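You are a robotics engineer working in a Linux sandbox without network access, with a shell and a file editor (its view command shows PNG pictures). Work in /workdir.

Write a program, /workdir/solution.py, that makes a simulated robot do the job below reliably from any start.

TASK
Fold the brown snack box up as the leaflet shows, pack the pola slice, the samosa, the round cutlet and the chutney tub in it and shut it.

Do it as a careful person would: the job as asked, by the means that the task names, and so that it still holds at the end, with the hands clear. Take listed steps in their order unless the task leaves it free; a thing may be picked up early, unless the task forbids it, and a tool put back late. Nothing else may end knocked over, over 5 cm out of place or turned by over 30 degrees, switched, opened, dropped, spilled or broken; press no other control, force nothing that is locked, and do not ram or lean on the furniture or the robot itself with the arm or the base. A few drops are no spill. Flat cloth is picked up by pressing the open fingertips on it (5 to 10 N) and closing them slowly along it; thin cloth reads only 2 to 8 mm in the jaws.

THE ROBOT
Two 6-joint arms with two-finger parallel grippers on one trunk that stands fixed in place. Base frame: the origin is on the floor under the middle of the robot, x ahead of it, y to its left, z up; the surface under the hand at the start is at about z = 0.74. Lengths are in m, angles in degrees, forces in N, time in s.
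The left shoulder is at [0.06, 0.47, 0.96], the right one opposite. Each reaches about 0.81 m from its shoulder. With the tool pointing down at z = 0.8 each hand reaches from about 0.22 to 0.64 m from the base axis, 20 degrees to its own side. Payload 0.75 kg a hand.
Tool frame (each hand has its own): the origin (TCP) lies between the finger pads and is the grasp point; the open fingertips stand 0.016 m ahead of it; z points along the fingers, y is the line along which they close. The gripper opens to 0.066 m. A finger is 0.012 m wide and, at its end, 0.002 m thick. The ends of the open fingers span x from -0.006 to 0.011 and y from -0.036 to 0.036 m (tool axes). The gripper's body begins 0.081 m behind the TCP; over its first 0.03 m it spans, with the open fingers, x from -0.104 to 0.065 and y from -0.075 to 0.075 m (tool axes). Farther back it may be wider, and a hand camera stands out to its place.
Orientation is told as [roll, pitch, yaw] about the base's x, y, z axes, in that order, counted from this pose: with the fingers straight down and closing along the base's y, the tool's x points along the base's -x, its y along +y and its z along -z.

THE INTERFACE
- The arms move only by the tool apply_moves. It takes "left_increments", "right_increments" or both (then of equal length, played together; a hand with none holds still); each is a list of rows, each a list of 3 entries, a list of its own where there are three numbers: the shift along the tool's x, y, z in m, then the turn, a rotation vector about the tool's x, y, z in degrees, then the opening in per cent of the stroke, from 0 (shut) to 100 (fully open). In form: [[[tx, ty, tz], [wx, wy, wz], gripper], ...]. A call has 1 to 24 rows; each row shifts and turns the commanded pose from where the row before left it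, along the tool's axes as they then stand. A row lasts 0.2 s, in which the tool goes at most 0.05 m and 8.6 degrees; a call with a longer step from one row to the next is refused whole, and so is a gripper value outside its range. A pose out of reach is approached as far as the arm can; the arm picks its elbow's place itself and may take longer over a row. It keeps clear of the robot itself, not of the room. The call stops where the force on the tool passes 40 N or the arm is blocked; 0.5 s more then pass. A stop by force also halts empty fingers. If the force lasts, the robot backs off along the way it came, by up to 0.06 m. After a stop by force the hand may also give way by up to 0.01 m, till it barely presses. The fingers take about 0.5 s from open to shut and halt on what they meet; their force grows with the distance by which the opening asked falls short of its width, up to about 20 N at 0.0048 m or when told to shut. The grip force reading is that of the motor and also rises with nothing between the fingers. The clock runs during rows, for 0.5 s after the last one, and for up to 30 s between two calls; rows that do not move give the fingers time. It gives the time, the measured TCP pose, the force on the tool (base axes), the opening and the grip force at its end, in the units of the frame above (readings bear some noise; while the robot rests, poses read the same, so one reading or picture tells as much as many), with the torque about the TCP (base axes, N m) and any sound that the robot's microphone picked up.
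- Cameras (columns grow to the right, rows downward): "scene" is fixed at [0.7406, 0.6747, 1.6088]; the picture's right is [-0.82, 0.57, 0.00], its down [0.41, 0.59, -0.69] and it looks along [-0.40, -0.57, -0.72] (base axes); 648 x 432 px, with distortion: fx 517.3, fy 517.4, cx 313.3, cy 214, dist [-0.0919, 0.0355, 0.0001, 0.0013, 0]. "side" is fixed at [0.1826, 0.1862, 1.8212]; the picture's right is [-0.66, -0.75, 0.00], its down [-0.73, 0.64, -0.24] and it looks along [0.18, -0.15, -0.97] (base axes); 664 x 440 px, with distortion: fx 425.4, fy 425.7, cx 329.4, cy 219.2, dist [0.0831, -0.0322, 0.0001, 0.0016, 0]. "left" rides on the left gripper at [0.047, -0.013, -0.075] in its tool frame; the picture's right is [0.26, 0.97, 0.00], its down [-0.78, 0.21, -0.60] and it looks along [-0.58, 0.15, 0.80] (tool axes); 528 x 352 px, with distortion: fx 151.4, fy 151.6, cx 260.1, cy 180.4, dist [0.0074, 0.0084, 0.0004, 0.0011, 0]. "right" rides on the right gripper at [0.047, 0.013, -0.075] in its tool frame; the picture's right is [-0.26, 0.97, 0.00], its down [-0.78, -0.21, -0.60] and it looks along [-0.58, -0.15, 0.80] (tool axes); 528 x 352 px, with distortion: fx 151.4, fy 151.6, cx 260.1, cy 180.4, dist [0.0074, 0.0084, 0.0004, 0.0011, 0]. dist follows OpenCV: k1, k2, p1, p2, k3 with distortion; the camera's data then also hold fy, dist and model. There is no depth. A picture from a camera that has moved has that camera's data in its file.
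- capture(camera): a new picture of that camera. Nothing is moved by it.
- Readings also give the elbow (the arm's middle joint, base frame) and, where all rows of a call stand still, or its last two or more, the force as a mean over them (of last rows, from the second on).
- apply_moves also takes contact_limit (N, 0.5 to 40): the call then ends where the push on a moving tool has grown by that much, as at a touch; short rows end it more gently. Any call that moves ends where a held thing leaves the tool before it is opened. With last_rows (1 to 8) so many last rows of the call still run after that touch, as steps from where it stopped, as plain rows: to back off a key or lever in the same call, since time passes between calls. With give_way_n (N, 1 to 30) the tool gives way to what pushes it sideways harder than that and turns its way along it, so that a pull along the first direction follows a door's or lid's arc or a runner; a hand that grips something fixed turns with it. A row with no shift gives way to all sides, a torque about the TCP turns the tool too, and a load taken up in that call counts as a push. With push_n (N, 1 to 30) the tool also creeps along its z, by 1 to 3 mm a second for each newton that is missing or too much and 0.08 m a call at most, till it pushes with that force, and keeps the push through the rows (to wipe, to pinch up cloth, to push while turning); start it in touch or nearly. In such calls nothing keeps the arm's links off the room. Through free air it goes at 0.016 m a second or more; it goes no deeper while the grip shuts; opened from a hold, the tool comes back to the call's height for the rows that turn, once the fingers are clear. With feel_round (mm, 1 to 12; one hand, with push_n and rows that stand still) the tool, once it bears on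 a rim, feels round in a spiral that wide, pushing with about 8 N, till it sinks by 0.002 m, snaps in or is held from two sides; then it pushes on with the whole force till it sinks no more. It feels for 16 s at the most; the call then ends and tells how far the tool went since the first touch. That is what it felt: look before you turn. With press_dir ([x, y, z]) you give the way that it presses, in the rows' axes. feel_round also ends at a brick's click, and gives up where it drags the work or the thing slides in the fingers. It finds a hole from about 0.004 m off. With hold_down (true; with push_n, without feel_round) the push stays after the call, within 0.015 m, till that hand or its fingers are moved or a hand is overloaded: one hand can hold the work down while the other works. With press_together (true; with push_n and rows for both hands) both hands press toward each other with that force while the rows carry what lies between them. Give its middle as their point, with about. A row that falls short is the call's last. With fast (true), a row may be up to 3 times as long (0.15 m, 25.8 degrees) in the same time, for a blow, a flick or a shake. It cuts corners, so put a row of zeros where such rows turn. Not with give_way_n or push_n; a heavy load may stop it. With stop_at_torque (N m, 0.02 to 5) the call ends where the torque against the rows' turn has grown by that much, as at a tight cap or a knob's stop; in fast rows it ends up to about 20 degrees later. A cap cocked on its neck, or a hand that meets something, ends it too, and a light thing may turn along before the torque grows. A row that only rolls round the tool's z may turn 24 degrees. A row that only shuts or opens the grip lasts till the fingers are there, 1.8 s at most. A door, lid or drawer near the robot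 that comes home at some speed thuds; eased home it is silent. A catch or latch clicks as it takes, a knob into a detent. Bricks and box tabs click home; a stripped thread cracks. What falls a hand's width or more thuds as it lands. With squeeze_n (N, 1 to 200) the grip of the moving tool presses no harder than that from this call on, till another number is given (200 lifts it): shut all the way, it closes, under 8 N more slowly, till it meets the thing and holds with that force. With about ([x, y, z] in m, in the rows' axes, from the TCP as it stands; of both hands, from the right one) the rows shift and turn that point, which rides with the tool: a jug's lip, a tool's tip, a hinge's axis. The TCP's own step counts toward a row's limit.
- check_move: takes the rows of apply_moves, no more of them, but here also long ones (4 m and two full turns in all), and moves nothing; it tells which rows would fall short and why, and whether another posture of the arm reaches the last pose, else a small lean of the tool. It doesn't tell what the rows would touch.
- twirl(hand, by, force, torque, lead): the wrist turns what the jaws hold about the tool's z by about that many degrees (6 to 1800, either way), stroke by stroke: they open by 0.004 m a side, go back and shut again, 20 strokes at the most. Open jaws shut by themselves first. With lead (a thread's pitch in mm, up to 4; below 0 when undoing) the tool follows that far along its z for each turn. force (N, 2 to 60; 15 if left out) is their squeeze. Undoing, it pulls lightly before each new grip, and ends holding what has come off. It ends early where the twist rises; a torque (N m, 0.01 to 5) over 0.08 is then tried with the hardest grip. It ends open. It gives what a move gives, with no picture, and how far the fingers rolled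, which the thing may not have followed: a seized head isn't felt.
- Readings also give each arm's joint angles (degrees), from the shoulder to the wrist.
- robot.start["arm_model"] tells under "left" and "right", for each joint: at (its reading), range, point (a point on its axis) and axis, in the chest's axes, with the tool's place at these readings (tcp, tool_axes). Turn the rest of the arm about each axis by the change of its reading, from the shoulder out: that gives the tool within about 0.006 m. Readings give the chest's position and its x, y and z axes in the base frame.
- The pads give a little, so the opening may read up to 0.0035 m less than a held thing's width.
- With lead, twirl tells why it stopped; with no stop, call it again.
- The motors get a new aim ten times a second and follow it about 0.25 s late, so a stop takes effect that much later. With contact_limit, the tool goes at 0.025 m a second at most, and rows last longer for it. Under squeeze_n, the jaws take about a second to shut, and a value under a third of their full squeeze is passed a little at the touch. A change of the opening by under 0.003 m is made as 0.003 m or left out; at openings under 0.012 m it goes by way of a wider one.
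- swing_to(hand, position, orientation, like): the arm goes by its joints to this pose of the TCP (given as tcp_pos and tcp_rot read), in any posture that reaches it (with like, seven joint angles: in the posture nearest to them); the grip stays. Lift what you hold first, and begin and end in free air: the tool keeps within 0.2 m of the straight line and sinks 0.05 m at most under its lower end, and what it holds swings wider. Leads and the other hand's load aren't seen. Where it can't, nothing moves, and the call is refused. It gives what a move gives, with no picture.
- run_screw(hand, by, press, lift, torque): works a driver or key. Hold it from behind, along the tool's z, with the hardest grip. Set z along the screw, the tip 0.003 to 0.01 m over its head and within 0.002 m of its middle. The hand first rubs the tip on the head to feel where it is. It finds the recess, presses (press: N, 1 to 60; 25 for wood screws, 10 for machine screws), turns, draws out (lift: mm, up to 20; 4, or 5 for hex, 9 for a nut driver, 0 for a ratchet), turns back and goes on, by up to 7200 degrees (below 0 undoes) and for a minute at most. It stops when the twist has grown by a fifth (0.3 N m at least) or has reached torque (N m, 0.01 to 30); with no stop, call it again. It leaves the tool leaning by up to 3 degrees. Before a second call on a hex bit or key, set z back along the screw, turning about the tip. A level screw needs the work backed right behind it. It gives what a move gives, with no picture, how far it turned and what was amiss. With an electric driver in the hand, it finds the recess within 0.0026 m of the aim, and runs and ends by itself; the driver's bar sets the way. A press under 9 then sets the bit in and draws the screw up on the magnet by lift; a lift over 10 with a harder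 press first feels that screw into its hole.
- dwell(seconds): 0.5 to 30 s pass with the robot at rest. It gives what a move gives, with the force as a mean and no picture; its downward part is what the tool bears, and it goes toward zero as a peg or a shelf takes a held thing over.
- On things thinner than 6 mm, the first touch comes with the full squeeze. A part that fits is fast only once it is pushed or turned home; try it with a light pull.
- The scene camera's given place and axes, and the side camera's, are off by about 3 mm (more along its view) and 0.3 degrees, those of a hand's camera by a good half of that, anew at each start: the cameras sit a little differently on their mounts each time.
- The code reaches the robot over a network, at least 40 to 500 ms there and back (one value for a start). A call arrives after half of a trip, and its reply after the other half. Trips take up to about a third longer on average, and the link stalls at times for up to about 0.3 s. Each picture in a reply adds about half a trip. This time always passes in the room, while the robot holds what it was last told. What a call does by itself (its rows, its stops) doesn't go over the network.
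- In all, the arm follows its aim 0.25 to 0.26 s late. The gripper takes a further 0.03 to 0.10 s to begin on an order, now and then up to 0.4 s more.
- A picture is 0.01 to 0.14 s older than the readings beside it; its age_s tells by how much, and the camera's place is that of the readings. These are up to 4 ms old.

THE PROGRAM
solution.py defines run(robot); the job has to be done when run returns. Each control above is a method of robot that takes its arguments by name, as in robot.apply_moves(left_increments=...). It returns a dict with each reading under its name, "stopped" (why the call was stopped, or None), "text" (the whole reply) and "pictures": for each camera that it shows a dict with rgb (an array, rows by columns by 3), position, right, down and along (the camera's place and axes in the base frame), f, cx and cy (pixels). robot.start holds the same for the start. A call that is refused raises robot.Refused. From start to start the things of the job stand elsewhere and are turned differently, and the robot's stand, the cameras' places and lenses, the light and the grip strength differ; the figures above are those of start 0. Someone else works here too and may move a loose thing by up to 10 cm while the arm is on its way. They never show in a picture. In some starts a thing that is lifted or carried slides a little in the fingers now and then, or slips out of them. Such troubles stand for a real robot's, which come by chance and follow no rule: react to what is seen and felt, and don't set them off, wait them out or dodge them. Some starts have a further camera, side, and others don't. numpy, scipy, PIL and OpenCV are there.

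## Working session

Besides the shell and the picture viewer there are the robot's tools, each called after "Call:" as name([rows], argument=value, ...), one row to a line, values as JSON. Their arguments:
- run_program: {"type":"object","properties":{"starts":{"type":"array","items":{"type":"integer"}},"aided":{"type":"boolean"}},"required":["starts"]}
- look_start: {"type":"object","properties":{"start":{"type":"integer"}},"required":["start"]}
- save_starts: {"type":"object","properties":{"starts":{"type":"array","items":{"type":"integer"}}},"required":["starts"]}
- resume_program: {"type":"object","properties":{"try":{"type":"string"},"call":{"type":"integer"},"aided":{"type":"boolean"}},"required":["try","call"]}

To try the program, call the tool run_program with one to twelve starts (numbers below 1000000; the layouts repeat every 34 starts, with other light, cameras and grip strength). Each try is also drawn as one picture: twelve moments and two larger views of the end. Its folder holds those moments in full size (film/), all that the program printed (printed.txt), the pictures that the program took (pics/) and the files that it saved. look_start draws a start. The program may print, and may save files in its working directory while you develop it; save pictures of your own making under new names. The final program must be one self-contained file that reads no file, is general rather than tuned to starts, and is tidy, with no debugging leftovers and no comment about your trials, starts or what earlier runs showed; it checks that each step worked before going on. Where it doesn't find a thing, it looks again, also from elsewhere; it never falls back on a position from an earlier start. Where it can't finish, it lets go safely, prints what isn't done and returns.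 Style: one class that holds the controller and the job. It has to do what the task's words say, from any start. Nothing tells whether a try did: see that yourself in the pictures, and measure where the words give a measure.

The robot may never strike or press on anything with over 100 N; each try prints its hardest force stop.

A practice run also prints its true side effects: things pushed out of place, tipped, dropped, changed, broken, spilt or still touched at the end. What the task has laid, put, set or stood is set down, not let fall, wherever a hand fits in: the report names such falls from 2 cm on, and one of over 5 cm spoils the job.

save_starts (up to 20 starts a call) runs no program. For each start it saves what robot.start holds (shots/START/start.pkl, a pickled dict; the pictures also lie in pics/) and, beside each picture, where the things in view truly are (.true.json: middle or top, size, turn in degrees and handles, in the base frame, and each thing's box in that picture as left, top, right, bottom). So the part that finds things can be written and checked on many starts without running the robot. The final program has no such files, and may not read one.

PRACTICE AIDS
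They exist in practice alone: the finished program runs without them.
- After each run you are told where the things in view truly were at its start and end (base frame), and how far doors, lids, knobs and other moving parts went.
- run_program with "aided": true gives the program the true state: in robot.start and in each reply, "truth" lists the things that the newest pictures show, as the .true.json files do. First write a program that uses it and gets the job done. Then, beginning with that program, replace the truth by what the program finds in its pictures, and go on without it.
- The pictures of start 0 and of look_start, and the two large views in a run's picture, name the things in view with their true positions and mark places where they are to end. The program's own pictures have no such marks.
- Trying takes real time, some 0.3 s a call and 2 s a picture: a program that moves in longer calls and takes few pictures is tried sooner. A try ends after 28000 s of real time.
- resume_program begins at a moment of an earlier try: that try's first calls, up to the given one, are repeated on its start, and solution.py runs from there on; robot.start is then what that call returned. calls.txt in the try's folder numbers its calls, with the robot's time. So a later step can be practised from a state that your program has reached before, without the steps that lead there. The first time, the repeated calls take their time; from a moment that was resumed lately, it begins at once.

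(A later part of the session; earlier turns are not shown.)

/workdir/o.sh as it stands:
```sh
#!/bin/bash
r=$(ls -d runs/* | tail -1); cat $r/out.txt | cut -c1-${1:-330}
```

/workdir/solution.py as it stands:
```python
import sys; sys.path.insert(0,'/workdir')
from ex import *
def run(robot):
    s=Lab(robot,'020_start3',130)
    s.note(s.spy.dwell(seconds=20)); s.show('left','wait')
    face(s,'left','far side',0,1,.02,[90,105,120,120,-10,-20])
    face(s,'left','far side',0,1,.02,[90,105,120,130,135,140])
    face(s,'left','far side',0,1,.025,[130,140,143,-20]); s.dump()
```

```bash
cd /workdir; ./o.sh 200
```

```text
131 wait l [95.5 -5.3 81.7] e [-0.3 -0.   0.1] [0.  0.1 0. ] F [-0.2 -0.1  0. ] o 37.8 0.1 T[0.295, 0.123, 0.741] -4.0 0 front=0.5 fs=72.1
133 fit10 63 0.74 d [5.3 2.7] -0.1 fs=73/72 cam [[0.1, 0.0, 0.1]]
135 grip l [103.5  -3.3  35.7] e [-2.3 -0.3 -0.6] [-0.3  0.2 -0.2] F [ 1.6 -1.   4.4] o 1.8 33.2 T[0.294, 0.124, 0.741] -4.0 0 front=0.5 fs=74.3
136 th90 tq -0.03 l [94.8 -3.3 37. ] e [-1.7 -0.3 -0.5] [-0.2  0.1  0.1] F [ 3.7 -4.1  1.2] o 1.8 33.3 T[0.294, 0.124, 0.741] -4.0 0 front=0.5 fs=89.5
137 th105 tq -0.11 l [85.6 -2.8 35.9] e [-1.6  0.2 -0.4] [0.  0.5 0.2] F [ 3.5 -3.7  1.4] o 1.8 32.9 T[0.294, 0.124, 0.742] -4.0 0 front=0.5 fs=103.9
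138 th120 tq -0.10 l [77.1 -1.7 32.6] e [-1.4  1.3 -0. ] [-0.2  0.6  0.6] F [ 1.5 -2.6 -0.2] o 1.8 33.1 T[0.294, 0.125, 0.742] -4.0 0 front=0.5 fs=118.6
139 th120 tq -0.10 l [77.  -1.6 32.6] e [-1.5  1.4 -0.1] [-0.1  0.3  0.4] F [ 2.1 -2.4 -0.1] o 1.8 32.9 T[0.294, 0.125, 0.742] -4.0 0 front=0.5 fs=118.7
140 th-10 tq -0.10 l [76.5 -1.6 32.5] e [-2.   1.4 -0.2] [-0.   0.3  0.3] F [ 2.2 -1.   0. ] o 1.8 33.1 T[0.293, 0.125, 0.741] -4.0 0 front=0.5 fs=118.7
141 th-20 tq -0.11 l [75.4 -1.4 32.4] e [-3.1  1.6 -0.3] [-0.   0.3  0.2] F [ 0.3 -1.1 -0.6] o 1.8 33.1 T[0.292, 0.125, 0.742] -4.0 0 fs=118.7
142 back tq 0.04 l [102.3  -3.   36.7] e [-0.5 -0.  -0.3] [-0.   0.1 -0.4] F [-4.6  2.8  1.9] o 1.8 32.8 T[0.296, 0.126, 0.741] -5.0 0 fs=79.7
143 open l [102.3  -3.1  36.6] e [-0.5 -0.1 -0.4] [-0.   0.2 -0.3] F [ 0.2 -0.2 -0.1] o 39.8 0.0 T[0.296, 0.126, 0.742] -5.0 0 fs=72.1
144 up l [110.6  -2.9  85.1] e [-0.8  0.1 -1.1] [ 0.1  0.4 -0. ] F [-0.4 -0.3 -2.8] o 39.8 0.1 T[0.296, 0.126, 0.742] -5.0 0 fs=72.1
146 fit11 65 0.77 d [4.3 2.3] -0.3 fs=73/72 cam [[0.1, -0.0, 0.1]]
148 grip l [103.7  -3.3  34.1] e [-2.1 -0.3 -2.2] [-0.2  0.2 -0.2] F [ 1.1 -0.7  5.2] o 1.9 33.1 T[0.294, 0.127, 0.741] -5.0 0 fs=73.9
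149 th90 tq -0.06 l [93.6 -2.2 34.9] e [-2.9  0.8 -2.6] [ 0.   0.6 -0.1] F [ 3.6 -3.6  0.3] o 1.8 33.1 T[0.293, 0.128, 0.742] -6.0 0 fs=89.0
150 th105 tq -0.11 l [84.8 -1.7 33.9] e [-2.4  1.3 -2.3] [0.2 0.7 0.4] F [ 2.8 -2.8  0.1] o 1.8 33.7 T[0.293, 0.128, 0.742] -5.0 0 fs=103.7
151 th120 tq -0.12 l [76.8 -0.7 31. ] e [-1.7  2.3 -1.7] [-0.2  0.5  0.6] F [ 2.  -1.7  0.9] o 1.8 32.7 T[0.292, 0.128, 0.741] -5.0 0 fs=118.6
152 th130 tq -0.09 l [72.6  0.1 27.7] e [-0.8  3.1 -1.4] [-0.1  0.3  0.8] F [ 0.1 -0.7  7.1] o 1.8 32.5 T[0.293, 0.129, 0.741] -4.0 0 fs=129.0
153 th135 tq -0.06 l [70.3  0.2 25.8] e [-0.7  3.2 -1.1] [-0.1  0.3  0.9] F [-2.   1.6  8.9] o 1.8 33.1 T[0.293, 0.129, 0.741] -4.0 0 fs=134.0
154 th140 tq -0.25 l [69.  -0.1 24.1] e [ 0.1  2.9 -0.6] [-0.1  0.2  0.8] F [-2.   2.2 11. ] o 2.0 32.4 T[0.293, 0.129, 0.741] -4.0 0 fs=137.5 ffe=-2.4 fbe=-2.3
155 back tq 0.02 l [102.8  -2.9  36.2] e [ 0.1  0.1 -0.7] [ 0.1 -0.2 -0.4] F [-4.2  2.6  0.6] o 1.8 33.6 T[0.297, 0.13, 0.742] -6.0 0 fs=79.9 ffe=-1.1 fbe=-1.1
156 open l [102.2  -3.3  36. ] e [-0.5 -0.3 -0.9] [ 0.   0.2 -0.4] F [-0.3 -0.8  1.2] o 39.8 0.1 T[0.296, 0.13, 0.742] -6.0 0 fs=77.4 ffe=-1.1 fbe=-1.1
157 up l [111.6  -3.7  84.1] e [ 0.2 -0.7 -2.1] [ 0.1  0.2 -0.2] F [ 0.3 -0.3 -2.8] o 39.8 0.1 T[0.296, 0.13, 0.742] -6.0 0 fs=77.4 ffe=-1.1 fbe=-1.1
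159 fit12 59 0.73 d [4.6 1.3] -0.5 fs=78/77 ffe=-1/-1 fbe=-1/-1 cam [[0.1, -0.0, 0.1]]
161 grip l [105.1  -3.6  40.6] e [-0.3 -0.6 -1. ] [-0.2 -0.1 -0.1] F [ 0.4 -1.   5.8] o 1.9 33.3 T[0.296, 0.13, 0.741] -6.0 0 fs=77.2 ffe=-1.1 fbe=-1.0
162 th130 tq 0.04 l [71.1 -2.4 32.4] e [ 1.   0.6 -0.5] [-0.2 -0.   0.4] F [ 2.  -1.3  8.5] o 1.8 33.1 T[0.296, 0.13, 0.741] -6.0 0 fs=129.9 ffe=-1.1 fbe=-1.0
163 th140 tq -0.19 l [66.8 -2.4 28.2] e [1.7 0.6 0.3] [-0.3  0.2  0.5] F [ 2.2 -2.8  7.1] o 1.9 33.2 T[0.296, 0.131, 0.741] -6.0 0 fs=138.0 ffe=-2.8 fbe=-2.9
164 th143 tq -0.28 l [65.5 -2.1 27. ] e [1.8 0.9 0.9] [-0.2 -0.1  0.4] F [ 3.2 -2.5  8.7] o 2.0 33.3 T[0.296, 0.131, 0.741] -6.0 0 fs=140.0 ffe=-6.2 fbe=-6.2
165 th-20 tq -0.06 l [64.6 -2.1 26. ] e [ 0.9  0.9 -0.2] [-0.  -0.2  0.2] F [ 1.6 -1.8  7.5] o 1.9 32.7 T[0.296, 0.131, 0.741] -6.0 0 fs=142.1 ffe=-12.9 fbe=-13.3
166 back tq 0.07 l [101.5  -3.5  41.9] e [-0.5 -0.5 -0.3] [-0.1 -0.2 -0.1] F [-3.8  3.3  2.1] o 1.8 32.6 T[0.297, 0.133, 0.742] -7.0 0 back=-0.5 fs=82.8 ffe=-1.2 fbe=-1.1
167 open l [100.9  -3.2  41.8] e [-1.  -0.2 -0.3] [-0.2  0.2 -0.2] F [-4.3  2.3  0.3] o 39.8 0.1 T[0.296, 0.133, 0.742] -7.0 0 fs=82.4 ffe=-1.2 fbe=-1.1
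168 up l [106.8  -1.6  84.9] e [-1.   1.4 -1.9] [ 0.1  0.2 -0.1] F [ 0.1 -0.3 -1.8] o 39.8 0.0 T[0.296, 0.133, 0.742] -7.0 0 fs=82.4 ffe=-1.2 fbe=-1.1
dump 168
```

```bash
cd /workdir; ls; wc -l src/*.py lab.py ex.py solution.py; cat src/a_geom.py
```

```text
D.pkl
__pycache__
dev.py
ex.py
geo.py
lab.py
lp.sh
mont.py
o.sh
pics
runs
shots
solution.py
src
start0
t1.py
t2.py
t3.py
t4.py
t5.py
t6.py
t7.py
t8.py
t9.py
tab.py
v
vis.py
  153 src/a_geom.py
  228 src/b_vision.py
   76 src/c_arm.py
  158 src/d_control.py
   63 lab.py
  117 ex.py
    8 solution.py
  803 total
from types import SimpleNamespace

import cv2
import numpy as np
from scipy.spatial.transform import Rotation

X, Y, Z = np.eye(3)
TABLE = 0.74            # height of the table top
CARD = 0.003            # thickness of the card
STROKE = 0.066          # widest opening of a gripper
DOWN = np.diag([-1.0, 1.0, -1.0])


# ---------------------------------------------------------------- geometry

def unit(v):
    v = np.asarray(v, float)
    return v / np.maximum(np.linalg.norm(v, axis=-1, keepdims=True), 1e-12)


def spin(vector):
    """Rotation matrix of a rotation vector in radians."""
    return Rotation.from_rotvec(vector).as_matrix()


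def turn(axis, degrees):
    return spin(unit(axis) * np.radians(degrees))


def rotvec(matrix):
    return Rotation.from_matrix(matrix).as_rotvec()


def from_rpy(angles):
    return Rotation.from_euler('xyz', angles, degrees=True).as_matrix() @ DOWN


def _panels():
    """The blank's panels: parent, a point of the crease, the way out from it, outline (flat, mm)."""
    def mirrored(half):
        return half + [(-x, y) for x, y in reversed(half)]

    table = {
        'base': (None, (0, 0), (0, 1), mirrored([(96.5, -101.5), (96.5, 101.5)])),
        'front': ('base', (0, -101.5), (0, -1), mirrored([(96.5, -149.5), (96.5, -101.5)])),
        'top': ('front', (0, -149.5), (0, -1), mirrored([(93.5, -156), (93.5, -149.5)])),
        'inner': ('top', (0, -156), (0, -1), mirrored([(90.5, -202.5), (93.5, -156)])),
        'back': ('base', (0, 101.5), (0, 1), mirrored([(96.5, 101.5), (96.5, 149.5)])),
        'lid': ('back', (0, 149.5), (0, 1), mirrored([(92, 149.5), (92, 343.5)])),
        'tuck': ('lid', (0, 343.5), (0, 1), mirrored([(85.5, 343.5), (75.5, 383.5)])),
    }
    for s, tag in ((-1, 'near'), (1, 'far')):
        for name, parent, crease, out, outline in (
                ('side', 'base', (96.5, 0), (1, 0), [(96.5, -98.5), (144, -98.5), (144, 98.5), (96.5, 98.5)]),
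                ('front ear', tag + ' side', (120, -98.5), (0, -1),
                 [(99.5, -157.5), (133, -157.5), (142, -137), (142, -98.5), (99.5, -98.5)]),
                ('back ear', tag + ' side', (120, 98.5), (0, 1),
                 [(99.5, 98.5), (142, 98.5), (142, 135), (132, 154.5), (99.5, 154.5)]),
                ('wing', 'lid', (92, 250), (1, 0),
                 [(92, 156.5), (101, 159.5), (110, 167), (121, 181), (131.5, 200), (131.5, 320.5), (92, 336.5)])):
            points = [(s * x, y) for x, y in outline][::s]
            table[f'{tag} {name}'] = (parent, (s * crease[0], crease[1]), (s * out[0], out[1]), points)

    def lift(points):
        points = np.array(points, float)
        return np.concatenate([points, np.zeros(points.shape[:-1] + (1,))], -1)

    return {name: dict(parent=parent, crease=lift(crease) / 1000, out=lift(out), axis=np.cross(lift(out), Z),
                       outline=lift(outline) / 1000)
            for name, (parent, crease, out, outline) in table.items()}


PANELS = _panels()
NAMES = list(PANELS)
CREASES = NAMES[1:]
BOX_SIZE = 6 + len(CREASES)


def _chain(name):
    return [] if name == 'base' else _chain(PANELS[name]['parent']) + [name]


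MOVED_BY = np.array([[crease in _chain(name) for crease in CREASES] for name in NAMES])


def panel_frames(box):
    """Rotation and shift that take each panel from the flat blank to its place in the base frame."""
    frames = {'base': (box['R'], box['p'])}
    for name in CREASES:
        panel = PANELS[name]
        R, t = frames[panel['parent']]
        fold = turn(panel['axis'], box[name])
        frames[name] = (R @ fold, t + R @ (panel['crease'] - fold @ panel['crease']))
    return frames


def flat_box(x, y, yaw):
    return dict({name: 0.0 for name in CREASES}, p=np.array([x, y, TABLE + CARD / 2]), R=turn(Z, yaw))


def moved_box(box, change):
    moved = dict(box, p=box['p'] + change[:3], R=spin(change[3:6]) @ box['R'])
    moved.update({name: box[name] + np.degrees(angle) for name, angle in zip(CREASES, change[6:])})
    return moved


def yaw_of(R):
    return np.degrees(np.arctan2(R[1, 0], R[0, 0]))


def _rim_samples(step=0.006):
    """Points along all panel edges and slots: panel, place, outward normal, panel joined there (or -1)."""
    rows = []

    def along(index, a, b, joined):
        length = np.linalg.norm(b - a)
        count = max(1, int(length / step))
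        for t in (np.arange(count) + 0.5) / count:
            point = a + t * (b - a)
            normal = np.cross(unit(b - a), Z)
            rows.append((index, point, normal, joined(point + 0.001 * normal)))

    def neighbour(point):
        for index, name in enumerate(NAMES):
            if cv2.pointPolygonTest(PANELS[name]['outline'][:, :2].astype('f') * 1000,
                                    tuple(point[:2] * 1000), False) > 0:
                return index
        return -1

    for index, name in enumerate(NAMES):
        outline = PANELS[name]['outline']
        for a, b in zip(outline, np.roll(outline, -1, 0)):
            along(index, a, b, neighbour)
    for s in (-1, 1):
        slot = np.array([[-18, -2.2, 0], [-18, 2.2, 0], [18, 2.2, 0], [18, -2.2, 0]]) / 1000 + [s * 0.053, -0.095, 0]
        for a, b in zip(slot, np.roll(slot, -1, 0)):
            along(0, a, b, lambda point: -2)
    index, point, normal, joined = (np.array(column) for column in zip(*rows))
    tab = (index == NAMES.index('inner')) & (normal[:, 1] < -0.9) & (abs(abs(point[:, 0]) - 0.0525) < 0.017)
    point[tab, 1] -= 0.003
    return index, point, normal, joined


RIM_PANEL, RIM_POINT, RIM_NORMAL, RIM_JOINED = _rim_samples()

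FINGER = np.array([(x, y, z) for xs, ys, z in (((-2, 8), (0, 2), 16), ((-15, 25), (5, 26), -40),
                                               ((-17, 31), (6, 29), -55), ((-10, 24), (7, 29), -66))
                   for x in xs for y in ys]) / 1000


def finger_points(side, opening):
    """Corners of one finger in the tool frame."""
    return (FINGER + [0, opening / 2, 0]) * [1, side, 1]
```

```bash
cd /workdir; cat src/b_vision.py src/c_arm.py
```

```text
# ---------------------------------------------------------------- pictures

def camera_pose(picture):
    u, _, v = np.linalg.svd(np.array([picture['right'], picture['down'], picture['along']], float))
    return np.array(picture['position'], float), u @ v


def make_view(picture, mount=None, opening=0.0):
    """A picture with its camera and colour measures; mount is a hand camera's pose in the tool frame."""
    position, axes = camera_pose(picture)
    tool = None if mount is None else (position - axes.T @ mount[1] @ mount[0], axes.T @ mount[1])
    smooth = cv2.GaussianBlur(picture['rgb'].astype('f'), (0, 0), 0.7)
    red, green, blue = np.moveaxis(np.log(smooth + 10), -1, 0)
    view = dict(position=position, axes=axes,
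                focus=np.array([picture['f'], picture.get('fy', picture['f'])]),
                centre=np.array([picture['cx'], picture['cy']]),
                dist=np.array(picture.get('dist', [0] * 5), float),
                rgb=smooth, tan=2 * green - red - blue, warm=red - blue, light=green,
                hidden=np.zeros(red.shape, 'f'), tool=tool)
    if tool is not None:
        for side in (-1, 1):
            corners = tool[0] + finger_points(side, opening) @ tool[1].T
            between = np.concatenate([corners[:, None] * t + corners * (1 - t) for t in (0, 0.25, 0.5)])
            pixels, _ = project(view, between.reshape(-1, 3))
            cv2.fillConvexPoly(view['hidden'], cv2.convexHull(np.round(pixels).astype(np.int32)), 1)
        view['hidden'] = cv2.dilate(view['hidden'], np.ones((7, 7)))
    return view


def project(view, points):
    local = (points - view['position']) @ view['axes'].T
    depth = local[..., 2]
    x, y = np.moveaxis(local[..., :2] / np.maximum(depth, 1e-3)[..., None], -1, 0)
    k1, k2, p1, p2, k3 = view['dist']
    r2 = np.minimum(x * x + y * y, 1.3 * np.sum((view['centre'] / view['focus']) ** 2))
    scale = 1 + r2 * (k1 + r2 * (k2 + r2 * k3))
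    near = np.clip(np.stack([x, y]), -2.5, 2.5)
    u = x * scale + 2 * p1 * near[0] * near[1] + p2 * (r2 + 2 * near[0] ** 2)
    v = y * scale + p1 * (r2 + 2 * near[1] ** 2) + 2 * p2 * near[0] * near[1]
    return np.stack([u, v], -1) * view['focus'] + view['centre'], depth


def rays(view, pixels):
    camera = np.array([[view['focus'][0], 0, view['centre'][0]], [0, view['focus'][1], view['centre'][1]], [0, 0, 1]])
    flat = cv2.undistortPoints(np.asarray(pixels, float).reshape(-1, 1, 2), camera, view['dist'])[:, 0]
    return unit(np.c_[flat, np.ones(len(flat))] @ view['axes'])


def sample(image, pixels, outside=0.0):
    return cv2.remap(image, pixels[..., 0].astype('f'), pixels[..., 1].astype('f'), cv2.INTER_LINEAR,
                     borderMode=cv2.BORDER_CONSTANT, borderValue=outside)


def moved_view(view, about, motion):
    """The view with its camera, and the tool that carries it, turned about a point and shifted."""
    R = spin(motion[3:])
    moved = dict(view, position=about + R @ (view['position'] - about) + motion[:3], axes=view['axes'] @ R.T)
    if view['tool'] is not None:
        moved['tool'] = (about + R @ (view['tool'][0] - about) + motion[:3], R @ view['tool'][1])
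    return moved


def panel_hits(frames, origin, directions):
    """Distance along each ray to each panel, infinite where it misses."""
    hits = np.full((len(directions), len(NAMES)), np.inf)
    for index, name in enumerate(NAMES):
        R, t = frames[name]
        start, heading = (origin - t) @ R, directions @ R
        reach = -start[2] / np.where(abs(heading[:, 2]) < 1e-6, 1e-6, heading[:, 2])
        point = start[:2] + reach[:, None] * heading[:, :2]
        corner = PANELS[name]['outline'][:, :2]
        edge = np.roll(corner, -1, 0) - corner
        offset = point[:, None] - corner
        inside = (edge[:, 0] * offset[..., 1] - edge[:, 1] * offset[..., 0] >= 0).all(1) & (reach > 0)
        hits[inside, index] = reach[inside]
    return hits


def visible_rims(view, frames):
    """The card's edges that this camera can see, with their pixels, normals and what lies behind them."""
    R = np.array([frames[name][0] for name in NAMES])[RIM_PANEL]
    t = np.array([frames[name][1] for name in NAMES])[RIM_PANEL]
    middle = np.einsum('nij,nj->ni', R, RIM_POINT) + t
    outward, face = np.einsum('nij,nj->ni', R, RIM_NORMAL), R[:, :, 2]
    tangent = np.cross(face, outward)
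    sight = middle - view['position']
    across = unit(np.cross(tangent, sight))
    across *= np.where(np.sum(across * outward, 1) < 0, -1, 1)[:, None]
    lean = np.sum(across * face, 1)
    joined = RIM_JOINED >= 0
    point = middle + CARD / 2 * np.where(joined[:, None], across, np.sign(lean)[:, None] * face)
    pixel, depth = project(view, point)
    step = project(view, point + 1e-4 * tangent)[0] - pixel
    normal = unit(np.c_[step[:, 1], -step[:, 0]])
    normal *= np.sign(np.sum(normal * (project(view, point + 1e-4 * across)[0] - pixel), 1))[:, None]
    height, width = view['tan'].shape
    distance = np.linalg.norm(sight, axis=1)
    seen = (depth > 0.02) & (pixel > 3).all(1) & (pixel < [width - 4, height - 4]).all(1)
    everyone = np.arange(len(point))
    front = panel_hits(frames, view['position'], unit(point - view['position']))
    front[everyone, RIM_PANEL] = np.inf
    front[everyone[joined], RIM_JOINED[joined]] = np.inf
    seen &= front.min(1) > distance - 0.004
    margin = np.maximum(0.001, distance / view['focus'][0])[:, None]
    behind = panel_hits(frames, view['position'], unit(point + margin * across - view['position']))
    behind[everyone, RIM_PANEL] = np.inf
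    bare = ~np.isfinite(behind.min(1))
    over = ~bare & (abs(np.sum(unit(sight) * np.array([frames[n][0][:, 2] for n in NAMES])[behind.argmin(1)], 1))
                    * (behind.min(1) - distance).clip(0, 1) > 0.008)
    other = np.array([frames[name][0][:, 2] for name in NAMES])[np.maximum(RIM_JOINED, 0)]
    facing = np.sum(face * unit(sight), 1)
    skyline = facing * np.sum(other * sight, 1) < 0
    close = distance < 0.0016 * view['focus'][0]
    edge = np.where(joined, skyline & (RIM_JOINED > RIM_PANEL), (RIM_JOINED == -1) | (close & (abs(lean) < 0.7)))
    edge &= seen & (bare | over)
    level = joined & seen & (RIM_JOINED > RIM_PANEL) & (np.sum(face * other, 1) > 0.97) & (facing < -0.25) & close
    point = np.where(level[:, None], middle + CARD / 2 * face, point)
    keep = np.flatnonzero(edge | level)
    pixel = project(view, point[keep])[0]
    scale = np.sum((project(view, (point + 1e-4 * outward)[keep])[0] - pixel) * normal[keep], 1) / 0.1
    spacing = 0.006 * np.linalg.norm(step, axis=1) / 1e-4
    weight = np.clip(spacing / 4, 0.15, 1.5) * np.where(level, 0.4, np.where(bare, 1, 0.6))
    return dict(index=keep, point=point[keep], pixel=pixel, normal=normal[keep], bare=bare[keep],
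                crease=level[keep], scale=abs(scale), weight=weight[keep])


def find_creases(view, rims, reach):
    """Offset of the dark line of each flat crease along its normal in pixels, and how clear it is."""
    step = np.maximum(rims['scale'], 0.7)[:, None]
    offsets = np.arange(-10, 11)
    normal = rims['normal']
    tangent = normal[:, ::-1] * [1, -1] * step
    grid = rims['pixel'][:, None] + (offsets * step)[..., None] * normal[:, None]
    light = sum(sample(view['light'], grid + t * tangent[:, None]) for t in (-3, -1.5, 0, 1.5, 3)) / 5
    light = (light[:, :-2] + light[:, 1:-1] + light[:, 2:]) / 3
    blocked = ((sample(view['hidden'], grid, 1.0) > 0) | (sample(view['warm'], grid) < 0.3)).any(1)
    dip = (light[:, :-8] + light[:, 8:]) / 2 - light[:, 4:-4]
    depth = np.minimum(light[:, :-8], light[:, 8:]) - light[:, 4:-4]
    best = 1 + np.argmax(dip[:, 1:-1], 1)
    rows = np.arange(len(best))
    a, b, c = (dip[rows, best + i] for i in (-1, 0, 1))
    offset = (best - 5 + np.clip((a - c) / np.minimum(2 * (a - 2 * b + c), -1e-6), -0.7, 0.7)) * step[:, 0]
    return offset, np.clip(depth[rows, best] / 0.015 - 1, 0, 1) * ~blocked * (b < 0.15) * (reach <= 8)


def find_edges(view, rims, reach):
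    """Offset of the nearest fitting edge along each rim's normal in pixels, and how clear it is."""
    offsets = np.arange(-reach - 4, reach + 5)
    normal = rims['normal']
    tangent = normal[:, ::-1] * [1, -1]
    grid = rims['pixel'][:, None] + offsets[:, None] * normal[:, None]

    def profile(key, outside=0.0):
        return sum(sample(view[key], grid + t * tangent[:, None], outside) for t in (-1.5, 0, 1.5)) / 3

    def sides(values):
        count = 2 * reach + 1
        return (sum(values[:, i:i + count] for i in (1, 2, 3)) / 3, sum(values[:, i:i + count] for i in (5, 6, 7)) / 3)

    tan, warm, light, rgb = profile('tan'), profile('warm'), profile('light'), profile('rgb')
    (tan_in, tan_out), (warm_in, warm_out), (light_in, light_out) = sides(tan), sides(warm), sides(light)
    hidden_in, hidden_out = sides(profile('hidden', 1.0))
    free = (hidden_in + hidden_out == 0) & (warm_in > 0.3) & ((warm_out > 0.3) | (light_out > light_in))
    contrast = abs(light[:, 3:-5] - light[:, 5:-3])
    clear = np.where(rims['bare'][:, None], (tan_in - tan_out) / 0.1 * (1 + np.minimum(contrast, 0.3)),
                     np.minimum(contrast / 0.06, 2) * (tan_out > tan_in - 0.08)) * free
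    clear = np.minimum(clear, 2.5)
    best = np.argmax(clear * (1 - 0.4 * (offsets[4:-4] / reach) ** 2), 1)
    rows = np.arange(len(best))
    slope = np.linalg.norm(np.log(rgb[:, 2:] + 30) - np.log(rgb[:, :-2] + 30), axis=2)
    peak = best + 2 + np.argmax(slope[rows[:, None], best[:, None] + [2, 3, 4]], 1)
    a, b, c = (slope[rows, peak + i] for i in (-1, 0, 1))
    fine = np.clip((a - c) / np.minimum(2 * (a - 2 * b + c), -1e-6), -0.7, 0.7)
    edges = offsets[peak + 1] + fine, np.clip((clear[rows, best] - 0.5) / 0.5, 0, 1)
    return np.where(rims['crease'], find_creases(view, rims, reach), edges)


def fit_box(box, views, prior, reaches):
    """Fit the box and the cameras to the card's edges in the pictures.

    prior is the covariance of the box's pose, its creases and each camera's pose (m, rad). Returns the
    change of these numbers, their new covariance, and each panel's found and visible length of edge."""
    play = np.linalg.cholesky(prior + 1e-12 * np.eye(len(prior)))
    pivots = [view['position'] if view['tool'] is None else view['tool'][0] for view in views]
    state, scaled = np.zeros(len(play)), np.zeros(len(play))
    for reach in reaches:
        fitted = moved_box(box, state)
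        frames = panel_frames(fitted)
        axes = np.array([frames[name][0] @ PANELS[name]['axis'] for name in CREASES])
        hinges = np.array([frames[name][0] @ PANELS[name]['crease'] + frames[name][1] for name in CREASES])
        rows, offsets, weights, counted, panels = [np.zeros((0, len(play)))], [[]], [[]], [[]], [np.zeros(0, int)]
        for i, view in enumerate(views):
            own = slice(BOX_SIZE + 6 * i, BOX_SIZE + 6 * i + 6)
            view = moved_view(view, pivots[i], state[own])
            rims = visible_rims(view, frames)
            if not len(rims['index']):
                continue
            offset, clear = find_edges(view, rims, reach)
            point, panel = rims['point'], RIM_PANEL[rims['index']]
            pull = np.stack([np.sum((project(view, point + 1e-4 * axis)[0] - rims['pixel']) * rims['normal'], 1)
                             for axis in (X, Y, Z)], 1) / 1e-4
            row = np.zeros((len(point), len(play)))
            row[:, :3], row[:, 3:6] = pull, np.cross(point - fitted['p'], pull)
            row[:, 6:BOX_SIZE] = np.sum(np.cross(axes, point[:, None] - hinges) * pull[:, None], 2) * MOVED_BY[panel]
            row[:, own] = -np.c_[pull, np.cross(point - pivots[i], pull)]
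            noise = np.hypot(0.5, 0.0004 * np.linalg.norm(pull, axis=1))
            rows.append(row / noise[:, None])
            offsets.append(offset / noise)
            weights.append(clear * rims['weight'] / 4)
            spot = rims['pixel'][:, None]
            open_view = (sample(view['hidden'], spot, 1.0) == 0) & (sample(view['warm'], spot) > 0.25)
            counted.append(open_view[:, 0] * rims['weight'] / 4)
            panels.append(panel)
        rows, offsets, weights, counted, panels = map(np.concatenate, (rows, offsets, weights, counted, panels))
        rows, change = rows @ play, np.zeros(len(play))
        for width in np.geomspace(max(2.0, 1.2 * reach), max(1.5, 0.4 * reach), 5):
            trust = weights / (1 + ((offsets - rows @ change) / width) ** 2) ** 2
            normal = (rows.T * trust) @ rows + np.eye(len(play))
            change = np.linalg.solve(normal, (rows.T * trust) @ offsets - scaled)
        scaled += change
        state = play @ scaled
    found = np.minimum(weights, counted) * (abs(offsets - rows @ change) < 2.5)
    support = {name: (4 * found[panels == i].sum(), 4 * counted[panels == i].sum()) for i, name in enumerate(NAMES)}
    return state, play @ np.linalg.solve(normal, play.T), support


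# ---------------------------------------------------------------- arms

HANDS = ('left', 'right')
JOINTS = [0, 1, 3, 4, 5, 6]
STIFFNESS = np.array([60.0, 280, 220, 42, 100, 10])             # N m per radian
LAG = np.radians([0.22, 0.72, 0.45, 0.2, 0.2, 0.36])            # by which friction keeps a joint behind
ARM_DOUBT = np.r_[[0.02, 0.02, 0.02, 0.04, 0.04, 0.04], [0.004] * 3, [0.012] * 3, [0.0018] * 3, [0.003] * 3]


def make_arm(start, hand):
    """An arm's model, and its state: what was commanded, aimed at and read."""
    model, chest = start['arm_model'][hand], np.array(start['chest position'])
    u, _, v = np.linalg.svd(np.array(model['tool_axes']).T)
    position, R = np.array(start[hand + '_tcp_pos']), from_rpy(start[hand + '_tcp_rot'])
    camera, axes = camera_pose(start['pictures'][hand])
    return SimpleNamespace(
        at=np.radians(model['at'])[JOINTS], limits=np.radians(model['range'])[JOINTS],
        points=np.array(model['point'])[JOINTS] + chest, axes=unit(np.array(model['axis'])[JOINTS]),
        tcp=np.array(model['tcp']) + chest, R=u @ v, mount=(R.T @ (camera - position), axes @ R),
        error=np.zeros(len(ARM_DOUBT)), command=(position, R), q=np.radians(start[hand + '_joint angles'])[JOINTS],
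        aim=None, heading=np.zeros(6), trim=np.zeros(6), load=np.zeros(6), opening=STROKE)


def forward(arm, q):
    """Tool position and rotation, Jacobian and joint places of the arm as its motors tell it."""
    R, t, axes, points = np.eye(3), np.zeros(3), [], []
    for axis, point, step in zip(arm.axes, arm.points, spin(arm.axes * (q - arm.at)[:, None])):
        axes.append(R @ axis)
        points.append(R @ point + t)
        R, t = R @ step, t + R @ (point - step @ point)
    p, axes, points = R @ arm.tcp + t, np.array(axes), np.array(points)
    return p, R @ arm.R, np.vstack([np.cross(axes, p - points).T, axes.T]), points


def inverse(arm, p, R, q):
    """Joint angles near q for a pose as the motors tell it, and by how much they miss it."""
    for _ in range(40):
        here, facing, J, _ = forward(arm, q)
        miss = np.r_[p - here, 0.2 * rotvec(R @ facing.T)]
        if np.linalg.norm(miss) < 2e-5:
            break
        J[3:] *= 0.2
        step = J.T @ np.linalg.solve(J @ J.T + 1e-5 * np.eye(6), miss)
        q = np.clip(q + step * min(1, 0.4 / abs(step).max()), *arm.limits.T)
    return q, np.linalg.norm(miss)


def true_pose(arm, q):
    """Where the tool really is at these joint readings."""
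    p, R, _, _ = forward(arm, q + arm.error[:6])
    lean = spin(arm.error[9:12])
    return arm.points[1] + arm.error[6:9] + lean @ (p - arm.points[1]), lean @ R


def joints_for(arm, p, R, q):
    """The joint readings near q at which the tool really is at this pose, and by how much they miss it."""
    lean = spin(arm.error[9:12])
    q, miss = inverse(arm, arm.points[1] + lean.T @ (p - arm.points[1] - arm.error[6:9]), lean.T @ R, q + arm.error[:6])
    return q - arm.error[:6], miss


def give(arm, q, load):
    """How far the joints yield to their own weight and to a force and torque that the tool exerts."""
    _, R, J, points = forward(arm, q)
    centres = np.array([(points[1] + points[2]) / 2, (points[2] + points[3]) / 2, points[4],
                        points[4] + R @ [-0.02, 0, 0.11]])
    weights = np.outer([0.45, 0.4, 0.25, 0.42], -9.8 * Z)
    sag = [np.cross(centres[first:] - points[j], weights[first:]).sum(0) @ J[3:, j]
           for j, first in enumerate((0, 0, 1, 2, 3, 3))]
    return (sag - J.T @ load) / STIFFNESS


def cross_matrix(v):
    return np.cross(np.eye(3), v)
```

```bash
cd /workdir; cat src/d_control.py lab.py
```

```text
# ---------------------------------------------------------------- the job

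class Failure(Exception):
    """A step that could not be done."""


class BoxPacker:
    PARTS = dict(left=slice(BOX_SIZE, BOX_SIZE + 18), right=slice(BOX_SIZE + 18, BOX_SIZE + 36),
                 scene=slice(BOX_SIZE + 36, BOX_SIZE + 42), side=slice(BOX_SIZE + 42, BOX_SIZE + 48))

    def __init__(self, robot):
        self.robot = robot
        self.arms = {hand: make_arm(robot.start, hand) for hand in HANDS}
        self.fixed = {name: np.zeros(6) for name in ('scene', 'side') if name in robot.start['pictures']}
        self.doubt = np.diag(np.r_[np.zeros(BOX_SIZE), ARM_DOUBT, ARM_DOUBT, ([0.004] * 3 + [0.005] * 3) * 2] ** 2)
        self.box = None
        self.note(robot.start)
        for arm in self.arms.values():
            arm.aim = arm.q

    # ------------------------------------------------------------ moving

    def note(self, reply):
        self.reading = reply
        for hand, arm in self.arms.items():
            arm.q, _ = inverse(arm, np.array(reply[hand + '_tcp_pos']), from_rpy(reply[hand + '_tcp_rot']),
                               np.radians(reply[hand + '_joint angles'])[JOINTS])

    def pose(self, hand):
        """Where the tool is."""
        return true_pose(self.arms[hand], self.arms[hand].q)

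    def aimed(self, hand):
        """Where the tool was last sent."""
        return true_pose(self.arms[hand], self.arms[hand].aim)

    def sync(self, hand):
        """Make the robot's commanded pose known again; the hand must be in free air."""
        arm = self.arms[hand]
        p, R, _, _ = forward(arm, arm.q - give(arm, arm.q, np.zeros(6)))
        angles = Rotation.from_matrix(R @ DOWN).as_euler('xyz', degrees=True)
        self.note(self.robot.swing_to(hand=hand, position=p.tolist(), orientation=angles.tolist(),
                                      like=self.reading[hand + '_joint angles']))
        arm.command, arm.aim, arm.heading, arm.trim, arm.load = (p, R), arm.q, np.zeros(6), np.zeros(6), np.zeros(6)

    def rows_to(self, hand, q, opening, load):
        """Rows that bring the joints to q, with their friction and their give made up for."""
        arm = self.arms[hand]
        arm.heading = np.clip(arm.heading + (q - arm.aim) / np.radians(0.06), -1, 1)
        arm.aim, arm.opening, arm.load = q, opening, load
        p, R, _, _ = forward(arm, q - give(arm, q, load) + LAG * arm.heading + arm.trim)
        here, facing = arm.command
        twist = rotvec(facing.T @ R)
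        count = int(max(np.linalg.norm(p - here) / 0.048, np.degrees(np.linalg.norm(twist)) / 8.4)) + 1
        arm.command = p, R
        return [[((facing @ spin(twist * i / count)).T @ (p - here) / count).tolist(),
                 np.degrees(twist / count).tolist(), float(np.clip(100 * opening / STROKE, 0, 100))]
                for i in range(count)]

    def play(self, rows, **options):
        """Send rows of one or both hands; returns whether they all ran."""
        length = max(map(len, rows.values()))
        rows = {hand: own + [[[0, 0, 0], [0, 0, 0], own[-1][2]]] * (length - len(own)) for hand, own in rows.items()}
        for first in range(0, length, 24):
            self.note(self.robot.apply_moves(**{hand + '_increments': own[first:first + 24]
                                                for hand, own in rows.items()}, **options))
            if self.reading['stopped'] or 'out of reach' in self.reading['text']:
                for hand in rows:
                    arm = self.arms[hand]
                    arm.command = forward(arm, arm.q)[:2]
                    arm.aim, arm.heading, arm.trim, arm.load = arm.q, np.zeros(6), np.zeros(6), np.zeros(6)
                return False
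        return True

    def path_rows(self, hand, stops, speed=0.15, rate=35):
        """Rows along straight lines through stops: dicts of p, R, opening and load, each kept if left out."""
        arm, rows = self.arms[hand], []
        for stop in stops:
            (here, facing), load = self.aimed(hand), arm.load
            p, R = stop.get('p', here), stop.get('R', facing)
            twist = rotvec(R @ facing.T)
            count = int(max(np.linalg.norm(p - here) / speed, np.degrees(np.linalg.norm(twist)) / rate) / 0.2) + 1
            count = max(count, stop.get('rows', 1))
            for t in np.arange(1, count + 1) / count:
                q, miss = joints_for(arm, here + t * (p - here), spin(t * twist) @ facing, arm.aim)
                if miss > 0.004:
                    raise Failure(f'the {hand} arm cannot reach {np.round(p, 3)}')
                rows += self.rows_to(hand, q, stop.get('opening', arm.opening),
                                     load + t * (stop.get('load', load) - load))
        return rows

    def follow(self, hand, stops, speed=0.15, rate=35, **options):
        return self.play({hand: self.path_rows(hand, stops, speed, rate)}, **options)

    def move(self, hand, speed=0.15, rate=35, **stop):
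        return self.follow(hand, [stop], speed, rate)

    def settle(self, hand, within=0.0012, tries=4):
        """In free air, work off what the joints still miss of their aim."""
        arm = self.arms[hand]
        for _ in range(tries):
            miss = arm.aim - arm.q
            if np.linalg.norm(self.pose(hand)[0] - self.aimed(hand)[0]) < within and abs(miss).max() < 0.008:
                break
            off = abs(miss) > np.radians(0.06)
            onward = off & (miss * arm.heading > 0)
            arm.trim = arm.trim + miss * np.where(onward, 1, 0.3 * off)
            arm.heading = np.where(off & ~onward, np.sign(miss), arm.heading)
            self.play({hand: self.rows_to(hand, arm.aim, arm.opening, arm.load)})

    # ------------------------------------------------------------ looking

    def view(self, camera, picture=None):
        """A picture from where its camera is believed to be, and how that place follows from the errors."""
        picture = picture or self.robot.capture(camera=camera)['pictures'][camera]
        follows = np.zeros((6, len(self.doubt)))
        if camera in self.fixed:
            view = make_view(picture)
            follows[:, self.PARTS[camera]] = np.eye(6)
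            return dict(moved_view(view, view['position'], self.fixed[camera]), follows=follows)
        arm = self.arms[camera]
        view = make_view(picture, arm.mount, self.reading[camera + '_opening'])
        q, _ = inverse(arm, *view['tool'], arm.q)
        p, R = true_pose(arm, q)
        lever = R @ (arm.mount[0] + arm.error[12:15])
        stand, mount = np.eye(6), np.kron(np.eye(2), R)
        stand[:3, 3:], mount[:3, 3:] = -cross_matrix(p - arm.points[1]), cross_matrix(lever) @ R
        follows[:, self.PARTS[camera]] = np.hstack([forward(arm, q + arm.error[:6])[2], stand, mount])
        return dict(view, position=p + lever, axes=arm.mount[1] @ (R @ spin(arm.error[15:])).T, tool=(p, R),
                    follows=follows)

    def fit(self, views, box, shift, twist, creases, reaches):
        """One fit of the box, from a guess that may be off by shift (m), twist and creases (degrees)."""
        loose = np.r_[shift, shift, 0, 0, 0, np.radians([twist] + [creases.get(name, 0) for name in CREASES])]
        doubt = self.doubt + np.diag(np.r_[loose, np.zeros(len(self.doubt) - BOX_SIZE)] ** 2)
        follows = np.vstack([np.eye(BOX_SIZE, len(doubt))] + [view['follows'] for view in views])
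        jitter = np.concatenate([[1e-6] * BOX_SIZE] + [[0.0002] * 3 + [0.0003] * 3 if view['tool'] is None
                                                       else [0.0007] * 3 + [0.003] * 3 for view in views])
        prior = follows @ doubt @ follows.T + np.diag(jitter ** 2)
        state, posterior, support = fit_box(box, views, prior, reaches)
        gain = np.linalg.solve(prior, follows @ doubt).T
        change = gain @ state
        found, visible = np.sum(list(support.values()), 0)
        return SimpleNamespace(box=moved_box(box, change), change=change, support=support, views=views, state=state,
                               doubt=doubt - gain @ (prior - posterior) @ gain.T, found=found,
                               share=found / max(visible, 1))

    def accept(self, fit):
        self.box, self.doubt = fit.box, (fit.doubt + fit.doubt.T) / 2
        for hand, arm in self.arms.items():
            arm.error = arm.error + fit.change[self.PARTS[hand]]
        for name in self.fixed:
            self.fixed[name] = self.fixed[name] + fit.change[self.PARTS[name]]

    def at(self, *point):
        """A point of the box's frame (m, z from the table) in the base frame."""
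        return self.box['p'] + self.box['R'] @ (np.array(point) - CARD / 2 * Z)

import os,sys,pickle,glob
exec(''.join(open(f).read() for f in sorted(glob.glob('/workdir/src/[a-y]_*.py'))))
np.set_printoptions(precision=4,suppress=True,linewidth=220)
TN={'front':'front wall','top':'wall top','inner':'inner wall','back':'back wall','lid':'lid','tuck':'lid flap','near side':'left side','far side':'right side','near front ear':'left front ear','far front ear':'right front ear','near back ear':'left back ear','far back ear':'right back ear','near wing':'left lid wing','far wing':'right lid wing'}
def short(k): return ''.join(w[0] for w in k.split()) if ' ' in k else k
def draw(view,box,scale=1):
    im=cv2.resize(view['rgb'].clip(0,255).astype('u1')[...,::-1],None,fx=scale,fy=scale,interpolation=cv2.INTER_CUBIC)
    r=visible_rims(view,panel_frames(box))
    if len(r['index']):
        off,cl=find_edges(view,r,3)
        for p,b,o,c in zip(r['pixel'],r['bare'],off,cl):
            col=((0,255,0) if b else (255,255,0)) if c>.3 and abs(o)<1.6 else (0,0,255)
            cv2.circle(im,tuple(np.round(((p+.5)*scale-.5)*16).astype(int)),int(14*scale**.5),col,-1,cv2.LINE_AA,4)
    cs,_=cv2.findContours(cv2.resize(view['hidden'],None,fx=scale,fy=scale).astype('u1'),0,2); cv2.drawContours(im,cs,-1,(255,0,255),1)
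    return im
class Spy:
    def __init__(s,robot):
        s.r=robot; s.start=robot.start; s.Refused=robot.Refused; s.T={}; s.n=0; s.up(robot.start); s.log=[]
    def up(s,r):
        for t in r.get('truth') or []: s.T[t['name'].replace('brown snack box','').strip()]=t
    def __getattr__(s,k):
        def f(**kw):
            r=getattr(s.r,k)(**kw); s.up(r); s.n+=1
            if r.get('stopped') or 'out of reach' in r['text']: print('   !!',s.n,k,r.get('stopped'),[l for l in r['text'].split('\n') if 'reach' in l])
            snd=[l for l in r['text'].split('\n') if 'sound' in l or 'heard' in l or 'click' in l or 'thud' in l]
            if snd: print('   ~~',s.n,snd)
            return r
        return f
class Lab(BoxPacker):
    def __init__(s,robot,run=None,n=0):
        sys.stdout=open('out.txt','w',buffering=1); s.spy=s.robot=Spy(robot); s.k=0
        if run: s.load(run,n)
        else: super().__init__(s.spy)
    def tbox(s,box=None):
        T=s.spy.T; b=dict(box or s.box or flat_box(0,0,0))
        if '' in T: b['p']=np.array(T['']['centre'][:2]+[.7415]); b['R']=turn(Z,T['']['yaw'])
        for k,n in TN.items():
            if n in T: b[k]=T[n]['now']
        return b
    def ang(s):
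        T=s.spy.T
        if '' not in T: return ''
        b=T['']; return f"T{b['centre']} {b['yaw']} {b['tilt']} "+' '.join(f"{short(k)}={T[n]['now']}" for k,n in TN.items() if n in T and abs(T[n]['now'])>.4)
    def show(s,h,tag=''):
        r=s.reading; p,R=s.pose(h); a,A=s.aimed(h); Rb=s.box['R']
        print(f"{s.spy.n:3d} {tag} {h[0]}",np.round(Rb.T@(p-s.at(0,0,0))*1e3,1),'e',np.round(Rb.T@(p-a)*1e3,1),np.round(np.degrees(Rb.T@rotvec(R@A.T)),1),'F',np.round(Rb.T@r[h+'_wrist_force'],1),'o',round(r[h+'_opening']*1e3,1),r[h+'_grasp_force'],s.ang())
    def accept(s,fit):
        super().accept(fit); b=s.box; t=s.tbox()
        print(f"{s.spy.n:3d} fit{s.k} {fit.found:.0f} {fit.share:.2f} d",np.round((b['p']-t['p'])*1e3,1)[:2],round(yaw_of(b['R'])-yaw_of(t['R']),1),' '.join(f"{short(k)}={b[k]:.0f}/{t[k]:.0f}" for k in CREASES if abs(b[k])+abs(t[k])>2),'cam',[np.round(fit.state[BOX_SIZE+6*i:][:3]*1e3,1).tolist() for i,v in enumerate(fit.views) if v['tool']])
        for i,v in enumerate(fit.views):
            v=moved_view(v,v['position'] if v['tool'] is None else v['tool'][0],fit.state[BOX_SIZE+6*i:][:6])
            cv2.imwrite(f'fit{s.k:03d}_{i}.jpg',draw(v,b,1.5))
        s.k+=1
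    def tlook(s,cams,shift=.003,twist=1,creases={},reaches=(8,5,3,3),truth=True):
        views=[s.view(c) for c in cams]; b=s.box
        if truth:
            t=s.tbox(); b=dict(b,**{k:t[k] for k in CREASES})
            if np.linalg.norm(t['p']-b['p'])>.012 or abs(yaw_of(t['R'])-yaw_of(b['R']))>2: b=t; shift=.01; twist=3
        s.accept(s.fit(views,b,shift,twist,creases,reaches))
    def dump(s):
        pickle.dump(dict({k:v for k,v in s.__dict__.items() if k not in('robot','spy','reading')},TT=s.spy.T),open(f'state{s.spy.n}.pkl','wb')); print('dump',s.spy.n)
    def load(s,run,n):
        s.__dict__.update(pickle.load(open(f'/workdir/runs/{run}/state{n}.pkl','rb'))); s.spy.T=s.TT; s.spy.up(s.spy.start); s.note(s.spy.start); s.spy.n=n
```

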